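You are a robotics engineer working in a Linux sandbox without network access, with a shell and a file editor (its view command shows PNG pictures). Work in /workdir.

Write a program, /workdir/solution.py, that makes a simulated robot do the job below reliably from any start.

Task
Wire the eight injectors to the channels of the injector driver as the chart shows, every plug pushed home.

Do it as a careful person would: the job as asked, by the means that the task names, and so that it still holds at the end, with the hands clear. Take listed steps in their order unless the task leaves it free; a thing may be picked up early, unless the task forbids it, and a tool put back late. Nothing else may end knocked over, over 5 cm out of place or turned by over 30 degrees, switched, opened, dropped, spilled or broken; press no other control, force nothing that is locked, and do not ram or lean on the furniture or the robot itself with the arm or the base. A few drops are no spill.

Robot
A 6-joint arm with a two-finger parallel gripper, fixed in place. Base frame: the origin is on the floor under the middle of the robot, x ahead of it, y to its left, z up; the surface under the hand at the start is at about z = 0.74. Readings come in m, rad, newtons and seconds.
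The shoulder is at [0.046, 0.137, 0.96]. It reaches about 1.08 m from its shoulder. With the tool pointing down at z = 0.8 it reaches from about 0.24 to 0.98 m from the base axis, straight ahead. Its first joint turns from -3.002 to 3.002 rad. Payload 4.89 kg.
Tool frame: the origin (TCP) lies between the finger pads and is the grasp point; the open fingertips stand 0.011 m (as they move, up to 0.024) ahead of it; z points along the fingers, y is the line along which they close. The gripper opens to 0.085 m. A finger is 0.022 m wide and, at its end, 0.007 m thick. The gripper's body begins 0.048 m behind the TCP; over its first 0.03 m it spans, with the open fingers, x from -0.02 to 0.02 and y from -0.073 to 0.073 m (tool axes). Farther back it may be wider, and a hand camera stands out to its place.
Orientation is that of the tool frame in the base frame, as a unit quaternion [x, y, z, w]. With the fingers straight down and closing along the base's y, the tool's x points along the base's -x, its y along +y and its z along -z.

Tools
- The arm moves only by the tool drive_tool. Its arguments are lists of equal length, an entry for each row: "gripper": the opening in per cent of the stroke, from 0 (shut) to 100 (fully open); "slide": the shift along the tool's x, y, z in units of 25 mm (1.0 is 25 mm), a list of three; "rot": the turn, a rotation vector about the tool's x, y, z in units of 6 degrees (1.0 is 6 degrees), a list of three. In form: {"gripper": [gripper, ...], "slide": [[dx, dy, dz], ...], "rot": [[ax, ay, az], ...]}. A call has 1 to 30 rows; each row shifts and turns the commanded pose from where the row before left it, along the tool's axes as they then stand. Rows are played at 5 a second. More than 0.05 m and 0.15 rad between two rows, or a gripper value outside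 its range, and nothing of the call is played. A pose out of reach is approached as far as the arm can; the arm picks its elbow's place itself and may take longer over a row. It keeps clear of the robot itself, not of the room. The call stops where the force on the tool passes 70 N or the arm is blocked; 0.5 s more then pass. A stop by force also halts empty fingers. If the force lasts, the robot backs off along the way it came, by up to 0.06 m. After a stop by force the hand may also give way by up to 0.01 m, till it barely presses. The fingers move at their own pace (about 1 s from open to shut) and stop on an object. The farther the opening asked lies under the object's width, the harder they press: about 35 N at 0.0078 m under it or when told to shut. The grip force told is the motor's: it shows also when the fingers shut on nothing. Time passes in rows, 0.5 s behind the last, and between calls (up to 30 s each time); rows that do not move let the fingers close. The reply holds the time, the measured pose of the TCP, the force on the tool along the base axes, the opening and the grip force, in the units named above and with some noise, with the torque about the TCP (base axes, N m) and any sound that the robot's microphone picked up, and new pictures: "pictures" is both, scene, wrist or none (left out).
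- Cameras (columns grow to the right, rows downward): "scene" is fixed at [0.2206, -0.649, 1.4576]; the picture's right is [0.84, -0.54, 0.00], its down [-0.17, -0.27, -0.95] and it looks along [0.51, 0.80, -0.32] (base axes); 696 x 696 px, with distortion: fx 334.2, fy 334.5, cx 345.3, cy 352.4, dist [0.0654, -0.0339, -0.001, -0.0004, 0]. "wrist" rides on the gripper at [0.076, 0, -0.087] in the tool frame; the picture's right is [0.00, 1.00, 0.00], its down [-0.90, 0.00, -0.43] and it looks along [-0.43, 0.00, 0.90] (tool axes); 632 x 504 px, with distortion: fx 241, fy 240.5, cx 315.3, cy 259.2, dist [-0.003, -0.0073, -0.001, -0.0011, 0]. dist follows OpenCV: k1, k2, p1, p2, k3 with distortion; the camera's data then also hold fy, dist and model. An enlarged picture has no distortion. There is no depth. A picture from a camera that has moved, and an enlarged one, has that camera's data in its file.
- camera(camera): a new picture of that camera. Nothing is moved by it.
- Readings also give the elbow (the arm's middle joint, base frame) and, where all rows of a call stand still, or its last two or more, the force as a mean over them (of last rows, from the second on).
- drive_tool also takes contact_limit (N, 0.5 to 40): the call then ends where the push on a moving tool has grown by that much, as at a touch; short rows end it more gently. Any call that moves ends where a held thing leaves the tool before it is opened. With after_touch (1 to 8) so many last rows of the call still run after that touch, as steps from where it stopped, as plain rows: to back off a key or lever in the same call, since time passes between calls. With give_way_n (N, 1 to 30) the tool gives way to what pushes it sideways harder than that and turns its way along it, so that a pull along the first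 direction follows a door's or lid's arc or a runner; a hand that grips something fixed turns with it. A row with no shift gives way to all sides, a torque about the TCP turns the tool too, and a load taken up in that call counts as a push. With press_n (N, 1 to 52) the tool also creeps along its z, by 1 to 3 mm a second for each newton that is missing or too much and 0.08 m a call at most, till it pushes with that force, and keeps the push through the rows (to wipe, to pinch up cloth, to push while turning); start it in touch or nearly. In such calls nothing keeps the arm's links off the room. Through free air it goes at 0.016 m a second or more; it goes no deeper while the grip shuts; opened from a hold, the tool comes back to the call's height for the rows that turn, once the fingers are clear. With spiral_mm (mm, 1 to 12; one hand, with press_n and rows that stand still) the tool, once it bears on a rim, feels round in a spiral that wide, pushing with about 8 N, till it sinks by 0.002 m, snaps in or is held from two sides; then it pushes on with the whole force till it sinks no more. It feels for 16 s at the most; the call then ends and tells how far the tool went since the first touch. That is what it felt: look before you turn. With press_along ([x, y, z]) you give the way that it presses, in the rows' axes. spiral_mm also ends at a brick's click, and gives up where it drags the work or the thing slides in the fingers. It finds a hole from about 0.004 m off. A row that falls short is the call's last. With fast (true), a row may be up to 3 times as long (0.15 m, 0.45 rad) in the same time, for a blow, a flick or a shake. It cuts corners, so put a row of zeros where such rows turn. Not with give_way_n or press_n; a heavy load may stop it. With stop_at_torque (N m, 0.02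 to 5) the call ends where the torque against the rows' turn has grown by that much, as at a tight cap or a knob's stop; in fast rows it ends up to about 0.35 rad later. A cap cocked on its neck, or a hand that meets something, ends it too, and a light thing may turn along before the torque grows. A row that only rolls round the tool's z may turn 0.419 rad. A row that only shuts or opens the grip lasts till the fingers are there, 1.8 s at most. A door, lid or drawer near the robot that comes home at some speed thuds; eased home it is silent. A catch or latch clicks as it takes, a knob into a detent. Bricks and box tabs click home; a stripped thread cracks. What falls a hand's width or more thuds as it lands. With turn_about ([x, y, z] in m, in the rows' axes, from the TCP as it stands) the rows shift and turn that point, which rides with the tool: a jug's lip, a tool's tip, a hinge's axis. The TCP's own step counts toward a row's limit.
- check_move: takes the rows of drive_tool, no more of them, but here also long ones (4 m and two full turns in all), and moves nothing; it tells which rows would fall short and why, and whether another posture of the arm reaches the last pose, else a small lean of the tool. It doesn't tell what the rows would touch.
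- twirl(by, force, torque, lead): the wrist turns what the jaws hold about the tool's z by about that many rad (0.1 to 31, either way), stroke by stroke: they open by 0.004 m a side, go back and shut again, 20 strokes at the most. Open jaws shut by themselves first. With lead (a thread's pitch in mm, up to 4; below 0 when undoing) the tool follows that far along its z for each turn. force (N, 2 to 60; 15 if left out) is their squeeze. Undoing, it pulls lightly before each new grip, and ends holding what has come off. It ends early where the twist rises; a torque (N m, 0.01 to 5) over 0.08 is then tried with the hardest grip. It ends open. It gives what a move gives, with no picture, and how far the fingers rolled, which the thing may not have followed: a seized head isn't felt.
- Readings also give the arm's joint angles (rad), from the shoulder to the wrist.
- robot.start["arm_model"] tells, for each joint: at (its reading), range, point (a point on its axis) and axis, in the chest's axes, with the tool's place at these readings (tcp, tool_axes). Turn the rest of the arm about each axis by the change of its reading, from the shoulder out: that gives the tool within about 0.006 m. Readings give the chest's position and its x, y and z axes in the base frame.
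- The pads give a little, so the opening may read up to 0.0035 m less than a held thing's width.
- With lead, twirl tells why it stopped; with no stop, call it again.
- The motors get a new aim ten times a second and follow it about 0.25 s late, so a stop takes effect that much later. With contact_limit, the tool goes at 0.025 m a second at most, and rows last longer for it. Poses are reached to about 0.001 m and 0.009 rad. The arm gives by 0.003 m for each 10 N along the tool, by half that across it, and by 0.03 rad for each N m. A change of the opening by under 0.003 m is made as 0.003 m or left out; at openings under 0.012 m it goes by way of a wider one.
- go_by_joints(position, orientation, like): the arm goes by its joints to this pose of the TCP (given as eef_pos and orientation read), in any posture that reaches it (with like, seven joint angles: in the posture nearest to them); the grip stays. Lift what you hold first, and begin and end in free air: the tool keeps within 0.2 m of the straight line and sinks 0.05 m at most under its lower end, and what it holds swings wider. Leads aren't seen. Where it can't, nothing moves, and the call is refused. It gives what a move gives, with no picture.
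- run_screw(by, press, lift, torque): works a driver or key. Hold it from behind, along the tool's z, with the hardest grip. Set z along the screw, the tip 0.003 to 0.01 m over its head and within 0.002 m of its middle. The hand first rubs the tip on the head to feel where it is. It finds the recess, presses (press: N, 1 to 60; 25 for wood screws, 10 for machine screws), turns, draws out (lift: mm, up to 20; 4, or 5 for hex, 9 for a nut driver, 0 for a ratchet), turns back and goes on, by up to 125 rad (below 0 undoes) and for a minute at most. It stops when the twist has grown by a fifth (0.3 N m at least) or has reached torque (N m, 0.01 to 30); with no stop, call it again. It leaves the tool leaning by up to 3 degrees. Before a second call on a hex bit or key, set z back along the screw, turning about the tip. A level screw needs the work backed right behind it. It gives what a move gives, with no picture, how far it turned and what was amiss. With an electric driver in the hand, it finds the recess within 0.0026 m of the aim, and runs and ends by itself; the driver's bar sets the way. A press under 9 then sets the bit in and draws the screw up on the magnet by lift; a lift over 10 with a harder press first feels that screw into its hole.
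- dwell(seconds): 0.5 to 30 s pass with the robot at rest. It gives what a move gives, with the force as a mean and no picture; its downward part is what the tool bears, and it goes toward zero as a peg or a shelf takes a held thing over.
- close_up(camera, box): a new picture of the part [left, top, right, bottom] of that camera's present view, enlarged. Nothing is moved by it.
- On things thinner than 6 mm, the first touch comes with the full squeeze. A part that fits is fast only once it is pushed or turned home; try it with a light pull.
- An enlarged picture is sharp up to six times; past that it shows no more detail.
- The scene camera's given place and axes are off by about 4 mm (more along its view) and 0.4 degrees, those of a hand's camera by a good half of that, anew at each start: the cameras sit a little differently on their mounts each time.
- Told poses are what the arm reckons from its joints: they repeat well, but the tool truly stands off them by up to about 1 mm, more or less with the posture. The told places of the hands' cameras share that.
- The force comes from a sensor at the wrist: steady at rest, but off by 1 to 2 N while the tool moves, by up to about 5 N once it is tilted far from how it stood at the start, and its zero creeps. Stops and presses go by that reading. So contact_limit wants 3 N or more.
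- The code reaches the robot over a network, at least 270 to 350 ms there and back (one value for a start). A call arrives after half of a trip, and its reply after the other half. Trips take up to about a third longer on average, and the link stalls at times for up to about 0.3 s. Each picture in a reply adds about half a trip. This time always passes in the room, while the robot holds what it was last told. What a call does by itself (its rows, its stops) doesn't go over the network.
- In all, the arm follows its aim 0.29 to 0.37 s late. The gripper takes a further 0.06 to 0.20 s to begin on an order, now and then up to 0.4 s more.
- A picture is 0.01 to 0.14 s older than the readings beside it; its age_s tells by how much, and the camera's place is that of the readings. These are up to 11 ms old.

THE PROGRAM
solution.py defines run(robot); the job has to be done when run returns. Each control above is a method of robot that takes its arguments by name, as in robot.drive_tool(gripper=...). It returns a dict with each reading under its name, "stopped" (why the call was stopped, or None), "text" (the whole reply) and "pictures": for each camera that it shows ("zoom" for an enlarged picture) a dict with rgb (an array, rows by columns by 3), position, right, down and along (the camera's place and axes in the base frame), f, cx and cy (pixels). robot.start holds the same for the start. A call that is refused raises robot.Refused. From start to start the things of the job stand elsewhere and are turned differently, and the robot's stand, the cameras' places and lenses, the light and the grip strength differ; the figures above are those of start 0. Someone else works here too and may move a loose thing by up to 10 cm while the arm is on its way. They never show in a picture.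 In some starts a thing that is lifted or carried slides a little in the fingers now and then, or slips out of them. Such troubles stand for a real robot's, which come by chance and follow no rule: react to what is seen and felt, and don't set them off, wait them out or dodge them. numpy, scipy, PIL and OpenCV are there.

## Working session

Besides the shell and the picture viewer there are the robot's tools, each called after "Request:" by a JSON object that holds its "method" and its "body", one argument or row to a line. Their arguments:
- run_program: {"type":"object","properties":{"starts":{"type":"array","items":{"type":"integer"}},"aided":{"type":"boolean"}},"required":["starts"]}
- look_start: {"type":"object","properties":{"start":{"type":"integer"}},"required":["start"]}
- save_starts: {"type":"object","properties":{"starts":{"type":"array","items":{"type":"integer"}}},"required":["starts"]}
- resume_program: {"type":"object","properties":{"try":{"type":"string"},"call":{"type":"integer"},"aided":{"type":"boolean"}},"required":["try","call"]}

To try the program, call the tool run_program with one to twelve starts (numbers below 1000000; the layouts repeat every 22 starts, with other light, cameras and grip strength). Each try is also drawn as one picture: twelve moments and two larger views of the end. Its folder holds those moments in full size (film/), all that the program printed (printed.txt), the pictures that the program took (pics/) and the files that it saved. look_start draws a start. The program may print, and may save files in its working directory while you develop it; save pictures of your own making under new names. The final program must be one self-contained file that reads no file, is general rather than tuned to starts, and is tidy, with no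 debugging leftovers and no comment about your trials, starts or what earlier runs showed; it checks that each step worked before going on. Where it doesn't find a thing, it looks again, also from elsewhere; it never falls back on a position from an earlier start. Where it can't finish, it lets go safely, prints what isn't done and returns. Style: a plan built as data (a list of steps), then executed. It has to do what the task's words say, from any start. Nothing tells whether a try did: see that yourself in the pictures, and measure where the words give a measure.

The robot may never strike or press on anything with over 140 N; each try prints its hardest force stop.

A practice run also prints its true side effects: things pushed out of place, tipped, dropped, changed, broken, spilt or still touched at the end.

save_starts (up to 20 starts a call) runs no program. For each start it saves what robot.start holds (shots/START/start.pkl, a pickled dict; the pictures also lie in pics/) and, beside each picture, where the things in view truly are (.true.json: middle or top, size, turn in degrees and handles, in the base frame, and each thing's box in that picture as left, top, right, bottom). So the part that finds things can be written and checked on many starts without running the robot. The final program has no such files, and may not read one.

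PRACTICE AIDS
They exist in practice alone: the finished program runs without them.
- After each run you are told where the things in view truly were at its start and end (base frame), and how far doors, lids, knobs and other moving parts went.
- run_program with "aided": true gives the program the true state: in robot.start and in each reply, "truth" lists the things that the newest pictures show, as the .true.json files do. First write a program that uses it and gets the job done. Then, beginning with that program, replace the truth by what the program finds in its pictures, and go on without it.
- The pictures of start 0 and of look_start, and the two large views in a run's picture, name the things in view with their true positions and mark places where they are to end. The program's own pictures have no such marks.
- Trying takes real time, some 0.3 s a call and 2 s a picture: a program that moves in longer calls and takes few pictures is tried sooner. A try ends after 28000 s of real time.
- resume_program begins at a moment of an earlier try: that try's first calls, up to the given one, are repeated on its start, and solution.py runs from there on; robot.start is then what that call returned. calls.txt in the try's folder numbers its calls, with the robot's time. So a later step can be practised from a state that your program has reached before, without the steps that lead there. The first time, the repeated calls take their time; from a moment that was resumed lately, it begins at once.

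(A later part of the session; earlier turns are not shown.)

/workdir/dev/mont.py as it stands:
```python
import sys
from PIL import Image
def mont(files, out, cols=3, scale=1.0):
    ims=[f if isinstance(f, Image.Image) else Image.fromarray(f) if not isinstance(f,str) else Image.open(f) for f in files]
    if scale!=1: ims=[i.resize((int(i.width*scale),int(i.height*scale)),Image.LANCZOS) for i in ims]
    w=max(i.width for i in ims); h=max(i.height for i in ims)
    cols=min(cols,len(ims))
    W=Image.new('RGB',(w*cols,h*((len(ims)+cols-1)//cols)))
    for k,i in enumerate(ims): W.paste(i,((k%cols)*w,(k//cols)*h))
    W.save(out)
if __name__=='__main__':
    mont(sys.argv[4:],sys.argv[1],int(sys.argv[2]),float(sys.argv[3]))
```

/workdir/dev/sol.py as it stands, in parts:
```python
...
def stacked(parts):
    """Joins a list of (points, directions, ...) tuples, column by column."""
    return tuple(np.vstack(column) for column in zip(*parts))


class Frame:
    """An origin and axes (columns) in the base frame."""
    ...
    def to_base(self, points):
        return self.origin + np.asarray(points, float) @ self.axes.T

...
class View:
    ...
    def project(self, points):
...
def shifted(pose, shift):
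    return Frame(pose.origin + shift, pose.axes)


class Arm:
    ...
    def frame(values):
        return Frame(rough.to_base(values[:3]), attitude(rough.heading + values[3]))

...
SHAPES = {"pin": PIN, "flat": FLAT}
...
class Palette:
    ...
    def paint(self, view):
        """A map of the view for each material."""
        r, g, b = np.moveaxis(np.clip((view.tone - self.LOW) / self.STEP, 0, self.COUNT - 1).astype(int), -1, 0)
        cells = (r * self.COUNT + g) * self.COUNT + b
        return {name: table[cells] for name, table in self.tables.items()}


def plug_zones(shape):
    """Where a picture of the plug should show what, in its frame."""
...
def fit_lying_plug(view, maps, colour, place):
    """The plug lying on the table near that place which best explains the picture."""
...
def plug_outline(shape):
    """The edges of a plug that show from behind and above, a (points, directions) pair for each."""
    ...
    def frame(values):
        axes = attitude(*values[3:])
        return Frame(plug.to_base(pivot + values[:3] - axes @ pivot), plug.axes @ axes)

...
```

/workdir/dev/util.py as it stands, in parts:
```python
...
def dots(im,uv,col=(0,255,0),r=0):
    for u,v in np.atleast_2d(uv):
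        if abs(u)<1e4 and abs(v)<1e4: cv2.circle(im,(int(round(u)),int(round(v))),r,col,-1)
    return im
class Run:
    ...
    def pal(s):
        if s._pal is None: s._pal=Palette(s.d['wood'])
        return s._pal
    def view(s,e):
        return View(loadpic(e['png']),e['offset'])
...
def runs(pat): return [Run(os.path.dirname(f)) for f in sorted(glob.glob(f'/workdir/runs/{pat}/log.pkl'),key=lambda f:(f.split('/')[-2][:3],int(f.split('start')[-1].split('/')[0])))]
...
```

```bash
cd /workdir && cat src/50_bench.py src/60_skills.py dev/hooks.py dev/full1.py dev/util.py dev/t_held.py
```

```text
# --------------------------------------------------------------------------- the bench

TRAVEL_HEIGHT = 0.21
SURE = 0.42
HAND_BALLS = np.array([[x, side * y, z, radius] for side in (1, -1) for x, y, z, radius in (
    (0.006, 0.016, -0.016, 0.005), (-0.006, 0.016, -0.016, 0.005), (0, 0.016, 0.0, 0.011), (0, 0.028, 0.018, 0.014),
    (0, 0.040, 0.042, 0.016), (0, 0.048, 0.07, 0.02), (0, 0, 0.10, 0.04), (0, 0, 0.15, 0.042), (0, 0, 0.2, 0.045),
    (0, 0, 0.26, 0.065), (-0.08, 0.006, 0.097, 0.026))])


class Bench:
    """What is known of the workplace, and the looking that finds it out."""

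    def __init__(self, arm):
        self.arm = arm
        self.rig = self.chart = self.palette = self.wiring = None

    def over_rig(self, x, y, z, pitch=0.0, turn=0.0):
        """A pose of the hand in the rig's frame, angles in degrees."""
        return hand_pose(self.rig.to_base([x, y, z]), self.rig.heading + np.radians(turn), np.radians(pitch))

    def socket(self, kind, index):
        return Frame(self.rig.to_base(socket_place(kind, index)), self.rig.axes)

    def distance(self, points):
        """How far the points are from the rig and the chart."""
        boxes = [(self.rig, low, high) for low, high in RIG_BOXES]
        if self.chart is not None:
            boxes.append((self.chart, (0, -CHART_SIZE[1] / 2, -0.03), (CHART_SIZE[0], CHART_SIZE[1] / 2, 0.002)))
        local = [(frame.from_base(points), low, high) for frame, low, high in boxes]
        return np.min([np.linalg.norm(p - np.clip(p, low, high), axis=-1) for p, low, high in local], 0)

    def clearance(self, pose):
        return float(np.min(self.distance(pose.to_base(HAND_BALLS[:, :3])) - HAND_BALLS[:, 3]))

    def travel(self, pose, **options):
        """Takes the empty hand to the pose, over the top of the rig and its leads."""
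        def raised(low):
            return self.arm.nearest_reached(shifted(low, max(0.0, TABLE_Z + TRAVEL_HEIGHT - low.origin[2]) * UP))

        stops = [raised(end) for end in (self.arm.aim, pose) if end.origin[2] < TABLE_Z + TRAVEL_HEIGHT - 0.01]
        self.arm.go(*stops, pose, **options)

    def view_from(self, pose, points, margin=0.0):
        self.travel(self.arm.nearest_reached(pose), opening=STROKE, rest=1)
        return self.arm.look(points, margin)

    def find_rig(self):
        """Spots the driver from above, sets the camera right and measures the rig by its rings."""
        arm = self.arm
        azimuth = np.arctan2(*(arm.pose.origin - arm.shoulder)[1::-1])
        arm.go(hand_pose(arm.shoulder + 0.55 * level(azimuth) + 0.18 * UP, arm.pose.heading), opening=STROKE)
        for bearing in (np.clip(azimuth, -0.4, 0.4), 0.5, -0.2, -0.7, 1.0):
            arm.go(hand_pose(arm.shoulder + 0.44 * level(bearing) + 0.28 * UP, bearing, 0.1), rest=1)
            view = arm.look()
            self.rig, score = spot_driver(view)
            if score > 0.33 and self.measure_rig():
                return
        raise Setback("the injector driver was not found")

    def measure_rig(self):
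        arm = self.arm
        tips = [[-0.011, -0.05, -0.011], [-0.011, 0.05, -0.011], [0.011, 0, 0.012]]
        self.travel(self.over_rig(-0.13, 0, 0.08), rest=1)
        offset, found = camera_offset(arm.look(arm.pose.to_base(tips), 0.008), arm.pose, arm.width)
        if found < 0.7:
            return False
        arm.camera_offset = arm.camera_offset + offset
        arm.go(arm.nearest_reached(self.over_rig(-0.08, 0, 0.15, 35)), rest=1)
        view = arm.look([self.socket("pin", k).origin for k in (0, 7)], 0.03)
        self.rig, found = fit_rig(view, self.rig)
        bare = self.rig.to_base(grid(np.linspace(-0.08, -0.015, 10), span(0.13, 0.01), [0]))
        self.palette = Palette(np.median(sample(view.tone, view.project(bare)), 0))
        return found > 0.9

    def study_chart(self):
        """Finds the chart and reads from it which injector belongs to each channel."""
        for x, y, z, pitch in ((0.09, 0, 0.40, 35), (0.05, 0.1, 0.36, 30), (0.05, -0.1, 0.36, 30)):
            chart, score = find_chart(self.view_from(self.over_rig(x, y, z, pitch), None), self.rig)
            if score < 0.2:
                continue
            view = self.arm.look(chart.to_base(grid([LETTER_ROW, NUMBER_ROW], CHART_Y, [0])), 0.04)
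            chart, score = find_chart(view, self.rig)
            self.wiring = read_chart(view, chart)
            if self.wiring is not None:
                self.chart = chart
                return
        raise Setback("the chart could not be read")

    def spot_plugs(self, view, colours, centre, radius):
        """Rough places of plug bodies of these colours that lie on the table in the view."""
        maps = self.palette.paint(view)
        ring = 0.022 * np.array([level(angle) for angle in np.radians(np.arange(0, 360, 20))]) - 0.011 * UP
        spots = []
        for colour in colours:
            places = blobs(view, maps[colour], centre, radius)
            sight = places[:, None] + np.linspace(0, 0.6, 60)[:, None] * (view.eye - places[:, None])
            on_table = sample(maps["wood"], view.project(places[:, None] + ring)).mean(1) > 0.25
            spots += [(colour, place) for place in places[on_table & (self.distance(sight).min(1) > 0)][:4]]
        return spots

    def examine(self, colour, place):
        """The plug near that place, from an enlarged picture."""
        view = self.arm.look(place, 0.05)
        return fit_lying_plug(view, self.palette.paint(view), colour, place)

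    def search(self, colours, kind, places):
        """Looks down on each place in turn; gives the plugs of this kind from the first that shows any."""
        for place in places:
            x, y, _ = self.rig.from_base(place)
            view = self.view_from(self.over_rig(x + 0.015, y, 0.27), place, 0.17)
            plugs = {}
            for colour, spot in self.spot_plugs(view, colours, place, 0.22):
                if colour not in plugs:
                    plug = self.examine(colour, spot)
                    if plug.score > SURE and plug.shape.kind == kind:
                        plugs[colour] = plug
            if plugs:
                return list(plugs.values())
        raise Setback(f"no loose {kind} plug of {', '.join(colours)} was found")


# --------------------------------------------------------------------------- handling plugs

GRIP_BACK, FINGER_REACH, FINGER_ROOM = 0.018, 0.0236, 0.009
HOVER, STANDOFF = 0.06, 0.012
GIVE = 0.00032


def raised(pose, height):
    """The pose drawn back along the fingers."""
    return shifted(pose, height * pose.axes[:, 2])


def hand_for(target, held):
    """The hand's pose that puts the held plug (a frame in the hand) on the target frame."""
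    axes = target.axes @ held.axes.T
    return Frame(target.origin - axes @ held.origin, axes)


class Fitter:
    """Takes plugs off the table and pushes them home."""

    def __init__(self, bench):
        self.bench, self.arm = bench, bench.arm
        self.seated = {}
        self.taken_from = None

    def grasp_for(self, plug):
        """The most upright grasp that the arm reaches clear of the rig, the fingertips clear of cords."""
        side = (plug.shape.width + FINGER_ROOM) / 2 + 0.0066
        leans = grid([6, 0, 14, 22, -8], span(28, 4), span(12, 6))
        for pitch, roll, turn in np.radians(leans[np.argsort(np.abs(leans - [6, 0, 0]) @ [1, 1.2, 1.5])]):
            pose = hand_pose(plug.frame.to_base([-GRIP_BACK, 0, 0]), plug.frame.heading + turn, pitch, roll)
            tips = pose.to_base(grid([-0.011, 0.011], [0, -side, side], [-FINGER_REACH]))[:, 2] - TABLE_Z
            pose = raised(pose, max(0.0047 - tips[::3].min(), 0.001 - tips.min()) / pose.axes[2, 2])
            if all(self.arm.reaches(p) and self.bench.clearance(p) > 0.003 for p in (pose, raised(pose, HOVER))):
                return pose
        raise Setback(f"the {plug.colour} {plug.shape.kind} plug cannot be reached")

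    def pick(self, plug):
        """Grips the plug where a close look shows it; gives its frame in the hand."""
        arm = self.arm
        self.bench.travel(raised(self.grasp_for(plug), HOVER), opening=0.05, rest=1)
        for _ in range(3):
            seen = self.bench.examine(plug.colour, plug.middle)
            if seen.score < SURE or seen.shape.kind != plug.shape.kind:
                raise Setback(f"the {plug.colour} plug is not where it was")
            moved = np.linalg.norm(seen.middle - plug.middle) + 0.04 * abs(wrap(seen.frame.heading - plug.frame.heading))
            plug, grasp = seen, self.grasp_for(seen)
            if moved < 0.01:
                break
            self.bench.travel(raised(grasp, HOVER), rest=1)
        else:
            raise Setback(f"the looks at the {plug.colour} plug do not agree")
        arm.go(raised(grasp, 0.025), opening=plug.shape.width + FINGER_ROOM, pace=0.02)
        arm.move(grasp, contact_limit=8)
        if np.linalg.norm(arm.pose.origin - grasp.origin) > 0.004:
            raise Setback("the fingers met something on their way down")
        arm.move(opening=0, rest=2)
        if not -0.0035 < arm.width - plug.shape.width < 0.002:
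            raise Setback("the grip did not close on the plug")
        pitch = np.arcsin(arm.pose.axes[:, 2] @ plug.frame.ahead)
        self.taken_from = grasp
        return plug, Frame(arm.pose.from_base(plug.frame.origin) * [1, 0, 1], attitude(0, pitch))

    def carry(self, plug, held, index):
        """Brings the held plug round the driver's corner and up before its socket."""
        arm, rig, kind = self.arm, self.bench.rig, plug.shape.kind
        x, y, _ = rig.from_base(plug.middle)
        socket_x, socket_y, socket_z = socket_place(kind, index)
        stops = [raised(arm.aim, 0.035)]
        if x > -0.04 and abs(y) > 0.19:
            turn = np.degrees(wrap(plug.frame.heading - rig.heading))
            stops.append(self.bench.over_rig(-0.07, np.sign(y) * max(abs(y), 0.25), 0.07, 6, turn))
        if kind == "pin":
            stops.append(self.bench.over_rig(-0.075, socket_y, 0.06, 6))
        else:
            stops += [shifted(stops[-1], 0.07 * UP), self.bench.over_rig(0.01, socket_y, TRAVEL_HEIGHT, 6)]
        before = shifted(self.bench.socket(kind, index), -(plug.shape.contact[0] + STANDOFF) * rig.ahead)
        arm.go(stops[0], *map(arm.nearest_reached, stops[1:]), hand_for(before, held), pace=0.03, rest=1)

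    def push_home(self, plug, held, index):
        """Lines the contact up with the socket as both show in one picture, and pushes till it clicks."""
        arm, kind, length = self.arm, plug.shape.kind, plug.shape.contact[0]
        socket = self.bench.socket(kind, index)
        view = arm.look([socket.origin, arm.pose.to_base(held.to_base([-0.04, 0, 0]))], 0.012)
        seen, found = fit_socket(view, socket, kind, arm.pose, arm.width)
        note(held=(held.origin, held.axes), colour=plug.colour, kind=kind, index=index)
        print('   socket', (socket.from_base(seen.origin)*1e3).round(1), round(found, 2), 'w', arm.width)
        socket = seen

        def advance(*depths, pace):
            arm.move(*(hand_for(shifted(socket, d * socket.ahead), held) for d in depths), pace=pace, rest=2)
            at = socket.from_base(arm.pose.to_base(held.origin))
            print('   adv', round(depths[-1]*1e3, 1), (at*1e3).round(1), (arm.force @ socket.axes).round(1), arm.width, arm.sounds, arm.reading['stopped'])
            return at[0], -arm.force @ socket.ahead

        arm.sounds.clear()
        advance(-length - 0.003, pace=0.005)
        depth, force = advance(-length + 0.005, pace=0.003)
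        if force > 10:
            arm.look([socket.origin, arm.pose.to_base(held.to_base([-0.04, 0, 0]))], 0.012)
            advance(-length - STANDOFF, pace=0.005)
            raise Setback("the contact missed its socket")
        for push in (22, 32, 42, 52):
            depth, force = advance(push * GIVE, pace=0.004)
            if any("snap" in sound for sound in arm.sounds):
                advance(depth + 0.001, pace=0.005)
                return
        raise Setback("the plug did not click")

    def let_go(self, width):
        arm = self.arm
        arm.move(opening=width + FINGER_ROOM, rest=2)
        arm.go(raised(arm.aim, 0.05))

    def recover(self):
        arm = self.arm
        if arm.opening == 0 and arm.width > 0.008 and self.taken_from is not None:
            arm.move(shifted(arm.aim, -0.02*self.bench.rig.ahead), raised(self.taken_from, 0.06), pace=0.03)
            arm.move(self.taken_from, contact_limit=6)
        self.taken_from = None
        arm.move(opening=0.028, rest=2)
        arm.move(raised(arm.aim, 0.05))

    def connect(self, kind, index, colours, places):
        plugs = self.bench.search(colours, kind, places)
        plug = min(plugs, key=lambda p: self.bench.rig.from_base(p.middle)[0])
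        print(kind, index, plug.colour, R(self.bench, plug.middle), round(np.degrees(wrap(plug.frame.heading - self.bench.rig.heading))), round(plug.score, 2), 't', self.arm.robot.t)
        plug, held = self.pick(plug)
        print('   held', (held.origin*1e3).round(1), round(np.degrees(held.pitch)), self.arm.width, round(plug.score, 2))
        self.carry(plug, held, index)
        self.push_home(plug, held, index)
        self.let_go(plug.shape.width)
        self.taken_from = None
        self.seated[kind, index] = plug.colour




# ---- dev hooks
import pickle, sys, traceback
LOG = []
class Proxy:
    def __init__(s, robot): s.r = robot; s.n = 0; s.start = robot.start; s.t = 0; s.last = None
    def __getattr__(s, name):
        f = getattr(s.r, name)
        def call(**k):
            s.n += 1; r = f(**k); s.t = r.get('t', s.t); s.last = r; return r
        return call
_look = Arm.look
def look(self, points=None, margin=0.0):
    v = _look(self, points, margin)
    fr = sys._getframe(1); names = []
    while fr and len(names) < 4: names.append(fr.f_code.co_name); fr = fr.f_back
    LOG.append(dict(n=self.robot.n, who=names, pose=(self.pose.origin, self.pose.axes), width=self.width, offset=self.camera_offset.copy(), points=points, truth=self.robot.last.get('truth')))
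    return v
Arm.look = look
_pal = Palette.__init__
def pal(self, wood): _pal(self, wood); self.wood = wood
Palette.__init__ = pal
def note(**k): LOG[-1].update(k)
def save(bench):
    fr = lambda f: None if f is None else (f.origin, f.axes)
    pickle.dump(dict(log=LOG, rig=fr(bench.rig), chart=fr(bench.chart), wood=getattr(bench.palette, 'wood', None)), open('log.pkl', 'wb'))
def R(bench, p): return np.round(bench.rig.from_base(p)*1000).astype(int).tolist()


def run(robot):
    arm = Arm(Proxy(robot)); b = Bench(arm); f = Fitter(b)
    def attempt(*a):
        for k in range(3):
            try: return f.connect(*a)
            except Setback as e:
                print('SETBACK', e, 'pic', len(LOG) - 1, 'call', arm.robot.n); f.recover()
        raise Setback('gave up')
    try:
        b.find_rig(); b.study_chart()
        for ch in (3, 4, 5, 6, 7, 2, 1, 0):
            s = 1 if ch < 4 else -1
            cols = [c for c in (list(LEADS)[:4] if s > 0 else list(LEADS)[4:]) if c not in f.seated.values()]
            attempt('pin', ch, cols, b.rig.to_base([[-0.08, s*0.26, 0], [0.1, s*0.3, 0], [-0.1, 0, 0]]))
            attempt('flat', b.wiring[ch], [f.seated['pin', ch]], b.rig.to_base([[-0.08, SOCKET_Y[ch] + s*0.12, 0], [0.08, s*0.3, 0], [-0.1, 0, 0]]))
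    except Exception: traceback.print_exc(limit=-1)
    try:
        b.view_from(b.over_rig(-0.12, 0, 0.27, 20), b.rig.to_base([-0.03, 0, 0.08]), 0.2)
    except Exception: traceback.print_exc(limit=-1)
    save(b)
import sys,pickle,glob,json,time,os
sys.path.insert(0,'/workdir/dev')
from sol import *
from mont import mont
from PIL import Image
np.set_printoptions(precision=4, suppress=True, linewidth=200)
def loadpic(png):
    d=json.load(open(png[:-4]+'.json')); d['rgb']=np.array(Image.open(png).convert('RGB')); return d
def shots(pat): return [(f.split('/')[-2],pickle.load(open(f,'rb'))) for f in sorted(glob.glob(f'/workdir/runs/{pat}/shots.pkl'))]
def dots(im,uv,col=(0,255,0),r=0):
    for u,v in np.atleast_2d(uv):
        if abs(u)<1e4 and abs(v)<1e4: cv2.circle(im,(int(round(u)),int(round(v))),r,col,-1)
    return im
class Run:
    def __init__(s,d):
        s.dir=d if d.startswith('/') else '/workdir/runs/'+d; s.name=s.dir.split('/')[-1]
        s.d=pickle.load(open(s.dir+'/log.pkl','rb')); s.log=s.d['log']; s.rig=Frame(*s.d['rig']) if s.d['rig'] else None
        s.chart=Frame(*s.d['chart']) if s.d['chart'] else None; s._pal=None
        P=sorted((f for f in glob.glob(s.dir+'/pics/*.png') if '/000_' not in f),key=lambda f:int(f.split('/')[-1].split('_')[0]))
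        for i,(e,f) in enumerate(zip(s.log,P)): e['png']=f; e['i']=i
    @property
    def pal(s):
        if s._pal is None: s._pal=Palette(s.d['wood'])
        return s._pal
    def view(s,e):
        return View(loadpic(e['png']),e['offset'])
    def bench(s):
        b=Bench(None); b.rig=s.rig; b.chart=s.chart; b.palette=s.pal; return b
def runs(pat): return [Run(os.path.dirname(f)) for f in sorted(glob.glob(f'/workdir/runs/{pat}/log.pkl'),key=lambda f:(f.split('/')[-2][:3],int(f.split('start')[-1].split('/')[0])))]
def show(r,idx,out='/workdir/pics/a.png',cols=2,scale=1.0):
    ims=[]
    for k in idx:
        rr,i=(r,k) if not isinstance(k,tuple) else k
        im=rr.view(rr.log[i]).rgb.copy(); cv2.putText(im,f"{rr.name[4:]} #{rr.log[i]['i']} {rr.log[i]['who'][0]}",(5,20),0,.7,(0,255,0),2); ims.append(im)
    mont(ims,out,cols,scale)
from util import *
res={'pin':[],'flat':[]}; out={'pin':[],'flat':[]}
for r in runs(sys.argv[1]):
    for e in r.log:
        if 'held' not in e: continue
        v=r.view(e); hand=Frame(*e['pose']); held=Frame(*e['held']); sh=SHAPES[e['kind']]
        t=time.time(); f,q=fit_held_plug(v,hand,held,sh)
        tip=f.to_base([sh.contact[0],0,0]); d=held.from_base(tip)-[sh.contact[0],0,0]
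        ang=Rotation.from_matrix(held.axes.T@f.axes).as_euler('ZYX',degrees=True)
        row=[]
        for P,D in plug_outline(sh):
            px,n=v.normals(hand.to_base(f.to_base(P)),D@f.axes.T@hand.axes.T); st=span(7,.25)
            pr=sample(v.smooth,px[:,None]+st[:,None]*n[:,None]).mean(0); g=np.linalg.norm(np.gradient(pr,axis=0),axis=1)*np.exp(-(st/7)**2)
            row.append(st[g.argmax()])
        res[e['kind']].append(row); out[e['kind']].append(np.r_[d*1e3,ang])
        if len(sys.argv)>2: print(r.name,e['i'],e['kind'],e['colour'],(d*1e3).round(1),ang.round(1),round(q,2),round(time.time()-t,2))
for k in res:
    A=np.array(res[k]); print(k,len(A)); print(' med',np.median(A,0).round(1)); print(' mad',np.median(np.abs(A-np.median(A,0)),0).round(1))
    O=np.array(out[k]); print(' pose med',np.median(O,0).round(2),'mad',np.median(np.abs(O-np.median(O,0)),0).round(2))
```

```bash
cd /workdir && cat > dev/v1.py <<'EOF'
from util import *
r=runs('014_start0')[0]
idx=[e['i'] for e in r.log if 'held' in e]
print(idx,[ (r.log[i]['kind'],r.log[i]['colour']) for i in idx])
ims=[]
for i in idx[:6]:
    e=r.log[i]; v=r.view(e); hand=Frame(*e['pose']); held=Frame(*e['held']); sh=SHAPES[e['kind']]
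    im=v.rgb.copy()
    P,D=stacked(plug_outline(sh))
    dots(im,v.project(hand.to_base(held.to_base(P))),(0,255,255))
    ims.append(im)
mont(ims,'pics/a.png',3,1.0)
EOF
python3 dev/v1.py
```

```text
[13, 20, 31, 35, 44, 48, 54, 58, 66, 70, 77, 81] [('pin', 'red'), ('flat', 'red'), ('pin', 'white'), ('flat', 'white'), ('pin', 'orange'), ('flat', 'orange'), ('pin', 'purple'), ('flat', 'purple'), ('pin', 'black'), ('flat', 'black'), ('pin', 'blue'), ('flat', 'blue')]
```

View /workdir/pics/a.png

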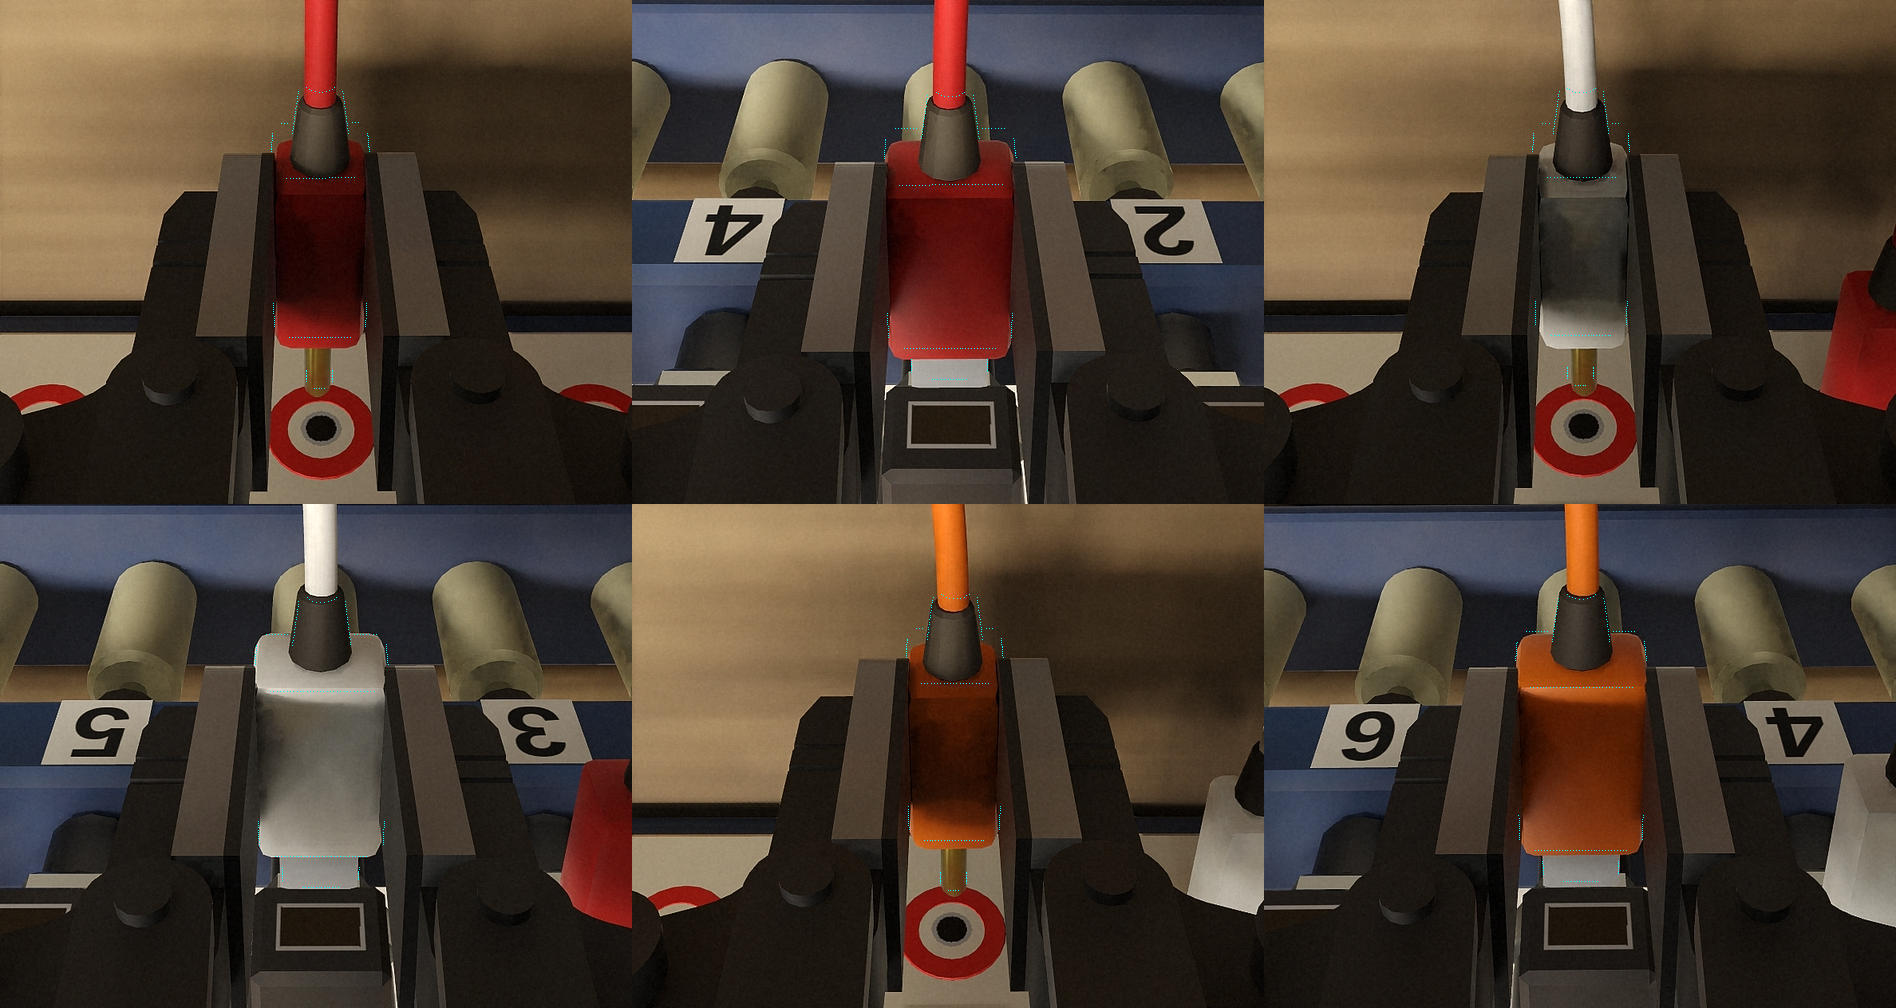

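```bash
cd /workdir && grep -v "^   socket" runs/014_start0/printed.txt | cut -c1-130 | head -60; python3 dev/t_held.py '014*' v | head -40
```

```text
pin 3 red [-152, 191, 6] -108 0.79 t 18.1
   held [ 18.4   0.  -24.9] -6 0.0127 0.8
   adv -19.0 [-19.    0.7   0.2] [-0.   0.   0.4] 0.0133 [] None
   adv -11.0 [-11.9   0.1   0.1] [-5.2 -0.1  0.4] 0.0133 [] None
   adv 7.0 [-1.9 -0.  -0.7] [-28.1  -0.9   5. ] 0.0127 ['heard: snap'] None
   adv -0.9 [-2.  -0.1 -0.9] [-4.6 -1.7  0.3] 0.0127 ['heard: snap'] None
flat 2 red [-59, 122, 6] 28 0.82 t 51.1
   held [ 18.5   0.  -24.6] -6 0.0172 0.77
SETBACK the arm stopped: stopped in row 7: the held thing left the tool; the commanded pose is now the measured one pic 16 call 40
flat 2 red [-43, 128, 6] 30 0.82 t 68.1
   held [ 18.2   0.  -25.2] -6 0.0169 0.78
   adv -13.0 [-13.    0.1  -0.2] [0.  0.1 0.3] 0.0169 [] None
   adv -5.0 [-6.7 -0.  -0.3] [-6.6  1.8  1.5] 0.0169 [] None
   adv 7.0 [-0.6  0.2 -0.3] [-23.7   2.    3.4] 0.0169 ['heard: snap'] None
   adv 0.4 [-0.5  0.2 -0.4] [-5.4  2.1  0.7] 0.0169 ['heard: snap'] None
pin 4 white [-161, -272, 6] 64 0.88 t 95.4
   held [ 17.9   0.  -24.3] -6 0.0127 0.83
   adv -19.0 [-18.5   0.3   0.9] [-0.2 -0.   0.4] 0.0133 [] None
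   adv -11.0 [-11.9  -0.2   0.1] [-5.1 -1.1  0.9] 0.0133 [] None
   adv 7.0 [-2.2  0.  -0.7] [-28.8  -0.6   6. ] 0.0127 ['heard: snap'] None
   adv -1.2 [-2.3 -0.2 -0.9] [-4.9 -1.7  0. ] 0.0127 ['heard: snap'] None
flat 3 white [-116, -252, 6] -70 0.91 t 127.8
   held [ 17.9   0.  -24.8] -6 0.0169 0.92
   adv -13.0 [-12.6  -0.5  -0.5] [-0.2  0.   0.2] 0.0172 [] None
   adv -5.0 [-6.4 -0.5 -0.7] [-6.1  0.4 -0.9] 0.0169 [] None
   adv 7.0 [ 0.6 -0.2 -0.6] [-20.2   1.3   3.6] 0.0169 ['heard: snap'] None
   adv 1.6 [ 0.6 -0.2 -0.7] [-4.2 -0.2  0.7] 0.0169 ['heard: snap'] None
pin 5 orange [-70, -221, 6] 73 0.78 t 156.7
   held [ 18.    0.  -24.7] -6 0.0133 0.79
   adv -19.0 [-19.6   0.2   0.5] [-0.3 -0.1  0.6] 0.0133 [] None
   adv -11.0 [-13.   -0.2   0.5] [-7.   0.9  2.2] 0.0133 [] None
   adv 7.0 [-2.  -0.1 -0.3] [-28.3   0.3   5.4] 0.0127 ['heard: snap'] None
   adv -1.0 [-2.2  0.1 -0.5] [-4.1 -0.8  0.4] 0.0127 ['heard: snap'] None
flat 4 orange [-28, -225, 6] -28 0.89 t 187.4
   held [ 17.4  -0.  -24.6] -6 0.0172 0.91
   adv -13.0 [-13.4  -0.1   0.1] [-0.3 -0.2  0.3] 0.0169 [] None
   adv -5.0 [-7.4 -0.3 -1. ] [-7.2  0.8  0.6] 0.0169 [] None
   adv 7.0 [ 0.6  0.1 -0.7] [-21.6   1.7   3.6] 0.0169 ['heard: snap'] None
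   adv 1.6 [ 0.5  0.2 -0.8] [-5.7  1.4  0.6] 0.0169 ['heard: snap'] None
pin 6 purple [58, -298, 6] 78 0.86 t 215.8
   held [ 18.1   0.  -25.3] -6 0.0127 0.83
   adv -19.0 [-19.5  -0.3   0.4] [ 0.1 -0.1  0.2] 0.0133 [] None
   adv -11.0 [-11.7  -0.6   0.3] [-2.9 -1.6 -0. ] 0.0133 [] None
   adv 7.0 [-2.  -0.7 -0.6] [-28.6  -0.2   4.3] 0.0127 ['heard: snap'] None
   adv -1.0 [-2.  -0.4 -0.8] [-4.9 -2.   0.6] 0.0127 ['heard: snap'] None
flat 5 purple [28, -286, 6] -22 0.91 t 246.6
   held [ 17.5  -0.  -25.3] -6 0.0169 0.93
   adv -13.0 [-12.8   0.4   0.1] [-0.1 -0.3  0.3] 0.0169 [] None
   adv -5.0 [-7.2 -0.2 -0.4] [-7.  -1.2  1.9] 0.0169 [] None
   adv 7.0 [ 0.2  0.1 -0.4] [-22.2  -0.4   3.2] 0.0169 ['heard: snap'] None
   adv 1.2 [ 0.3  0.  -0.5] [-3.7 -1.8  0.9] 0.0169 ['heard: snap'] None
pin 7 black [144, -264, 6] 79 0.77 t 278.0
   held [ 17.9  -0.  -25. ] -6 0.0133 0.82
   adv -19.0 [-18.8   0.2   0.2] [0.  0.2 0.3] 0.0133 [] None
   adv -11.0 [-13.1  -0.5   0.1] [-5.1 -1.6  2.2] 0.0133 [] None
   adv 7.0 [-2.  -0.3 -0.5] [-26.6   2.4   6.4] 0.0133 ['heard: snap'] None
   adv -1.0 [-2.1 -0.2 -0.7] [-4.  -0.9  0.8] 0.0133 ['heard: snap'] None
flat 7 black [71, -272, 6] -2 0.89 t 308.2
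   held [ 17.9   0.  -25.1] -6 0.0169 0.89
   adv -13.0 [-13.1   0.3  -0.2] [-0.  -0.2  0.4] 0.0169 [] None
014_start0 13 pin red [ 4.7 -0.3 -2.1] [-0.7 -0.3 -0.3] 0.9 0.44
014_start0 20 flat red [ 1.8 -0.2  0.2] [-0.2  0.1 -0.8] 0.84 0.39
014_start0 31 pin white [ 3.6  0.6 -0.8] [ 0.7  0.5 -0.1] 0.87 0.32
014_start0 35 flat white [0.1 0.1 0.4] [ 0.6 -1.5  0.7] 0.87 0.37
014_start0 44 pin orange [ 4.4  0.1 -2.2] [ 0.1 -0.3  0.1] 0.9 0.3
014_start0 48 flat orange [ 0.3 -0.   1.1] [ 0.  -1.8 -0.5] 0.84 0.36
014_start0 54 pin purple [ 3.   0.4 -0.1] [ 0.6  1.  -0.1] 0.87 0.27
014_start0 58 flat purple [ 0.1 -0.   0.6] [0.2 0.2 0.2] 0.82 0.31
014_start0 66 pin black [ 3.3  0.9 -1. ] [ 1.  -0.   2.4] 0.9 0.34
014_start0 70 flat black [ 1.1 -0.2  0.1] [-0.3  0.2 -0.8] 0.96 0.32
014_start0 77 pin blue [ 2.6  0.1 -1.6] [0.2 0.  0.4] 0.82 0.23
014_start0 81 flat blue [ 1.2 -0.3  2.2] [-0.3  1.2 -2.5] 0.82 0.27
014_start4 13 pin red [ 4.4  0.2 -2.7] [ 0.4 -0.5  0. ] 0.85 0.3
014_start4 17 flat red [-0.3  0.5  1. ] [0.6 1.7 0. ] 0.79 0.33
014_start4 30 pin white [ 2.8 -0.2 -2.5] [ 0.2 -0.   0.1] 0.87 0.28
014_start10 12 pin blue [ 5.4 -0.4 -2.5] [-0.7 -0.7 -0. ] 0.84 0.25
014_start10 16 flat blue [ 0.3 -0.3 -0.3] [-0.1 -0.5 -0. ] 0.76 0.34
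014_start10 27 pin white [ 4.6  0.6 -2.6] [ 0.8 -0.7 -0.2] 0.88 0.29
014_start10 31 flat white [ 1.2  0.1 -0.9] [0.3 0.1 0.2] 0.85 0.43
014_start10 39 pin orange [ 4.7  0.1 -2.8] [-0.  -1.   0.6] 0.9 0.29
014_start10 44 flat orange [ 0.3  0.1 -0.2] [0.1 0.2 0.2] 0.83 0.34
014_start10 50 pin purple [ 1.5  0.2 -1.7] [ 0.1  1.4 -1.2] 0.82 0.31
014_start10 54 flat purple [ 0.3  0.  -0.7] [ 0.1  0.1 -3.4] 0.73 0.33
014_start10 62 pin black [ 1.3  0.3 -1. ] [ 0.5  0.8 -0.6] 0.76 0.3
014_start10 66 flat black [ 1.2 -0.  -0.6] [0.2 0.1 0.1] 0.91 0.52
pin 13
 med [ 0.   0.   2.8  1.   0.2  1.5  0.2  1.8 -0.8 -0.8  0.  -0.5 -2.2  3.8]
 mad [0.  0.  1.  0.8 0.5 1.5 0.2 1.2 1.  0.5 0.2 0.5 2.  0.5]
 pose med [ 3.58  0.15 -2.06  0.18 -0.04 -0.05] mad [1.03 0.21 0.55 0.34 0.51 0.19]
flat 12
 med [ 0.   0.  -0.5  0.  -0.2  1.6  1.1  0.2 -0.1  1.  -0.2 -0.8 -0.5  2. ]
 mad [0.  0.  0.4 0.  0.8 0.5 0.6 0.1 0.1 0.8 0.2 0.2 0.5 0.5]
 pose med [ 0.33 -0.01  0.16  0.12  0.11  0.  ] mad [0.46 0.13 0.58 0.19 0.07 0.35]
```

```bash
cd /workdir && cat > dev/v1.py <<'EOF'
from util import *
r=runs('014_start0')[0]
ims=[]
for i in (13,44,54,48):
    e=r.log[i]; v=r.view(e); hand=Frame(*e['pose']); held=Frame(*e['held']); sh=SHAPES[e['kind']]
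    if e['kind']=='pin': held=shifted(held,0.0023*held.ahead)
    im=np.clip((v.rgb/255.)**0.6*255,0,255).astype(np.uint8)
    im=cv2.resize(im[60:440,230:410],None,fx=2.6,fy=2.6,interpolation=cv2.INTER_CUBIC)
    P,D=stacked(plug_outline(sh))
    dots(im,(v.project(hand.to_base(held.to_base(P)))-[230,60]+.5)*2.6-.5,(0,255,255),1)
    ims.append(im)
mont(ims,'pics/a.png',4,1.0)
EOF
python3 dev/v1.py
```

```text
(no output)
```

View /workdir/pics/a.png

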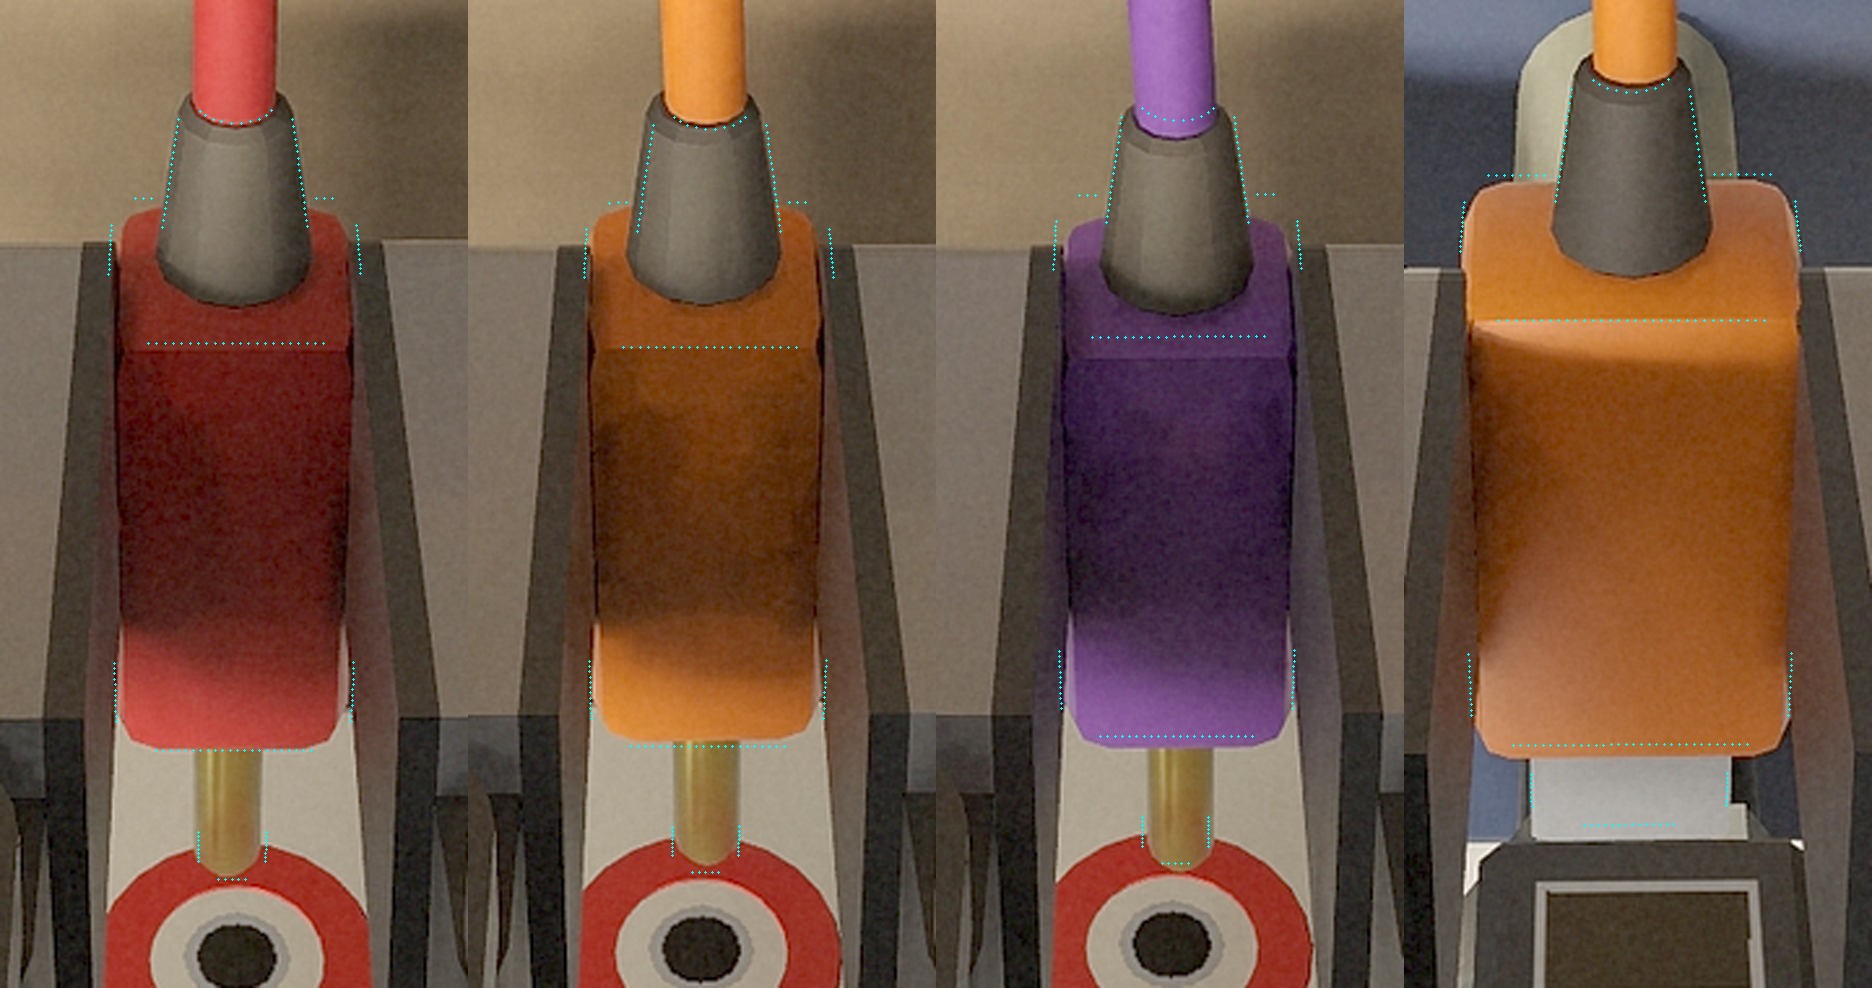

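```bash
cd /workdir && cat > dev/v1.py <<'EOF'
from util import *
r=runs('014_start0')[0]
ims=[]
for i in (12,43,53,47):
    e=r.log[i]; v=r.view(e); nxt=r.log[i+1]
    p=fit_lying_plug(v,r.pal.paint(v),nxt['colour'],np.array(e['points']))
    c=v.project(p.middle).astype(int); x0,y0=max(c[0]-100,0),max(c[1]-190,0)
    im=np.clip((v.rgb/255.)**0.6*255,0,255).astype(np.uint8)
    im=cv2.resize(im[y0:y0+380,x0:x0+200],None,fx=2.3,fy=2.3,interpolation=cv2.INTER_CUBIC)
    P,D=stacked(plug_outline(p.shape))
    dots(im,(v.project(p.frame.to_base(P))-[x0,y0]+.5)*2.3-.5,(0,255,255),1)
    for z,pts in plug_zones(p.shape).items(): dots(im,(v.project(p.frame.to_base(pts))-[x0,y0]+.5)*2.3-.5,(0,255,0),2)
    ims.append(im); print(p.score, im.shape)
ims=[np.pad(i,((0,874-i.shape[0]),(0,460-i.shape[1]),(0,0))) for i in ims]
mont(ims,'pics/a.png',4,1.0)
EOF
python3 dev/v1.py
```

```text
0.796934187412262 (874, 460, 3)
0.788267970085144 (874, 460, 3)
0.826905369758606 (874, 460, 3)
0.9138652086257935 (874, 460, 3)
```

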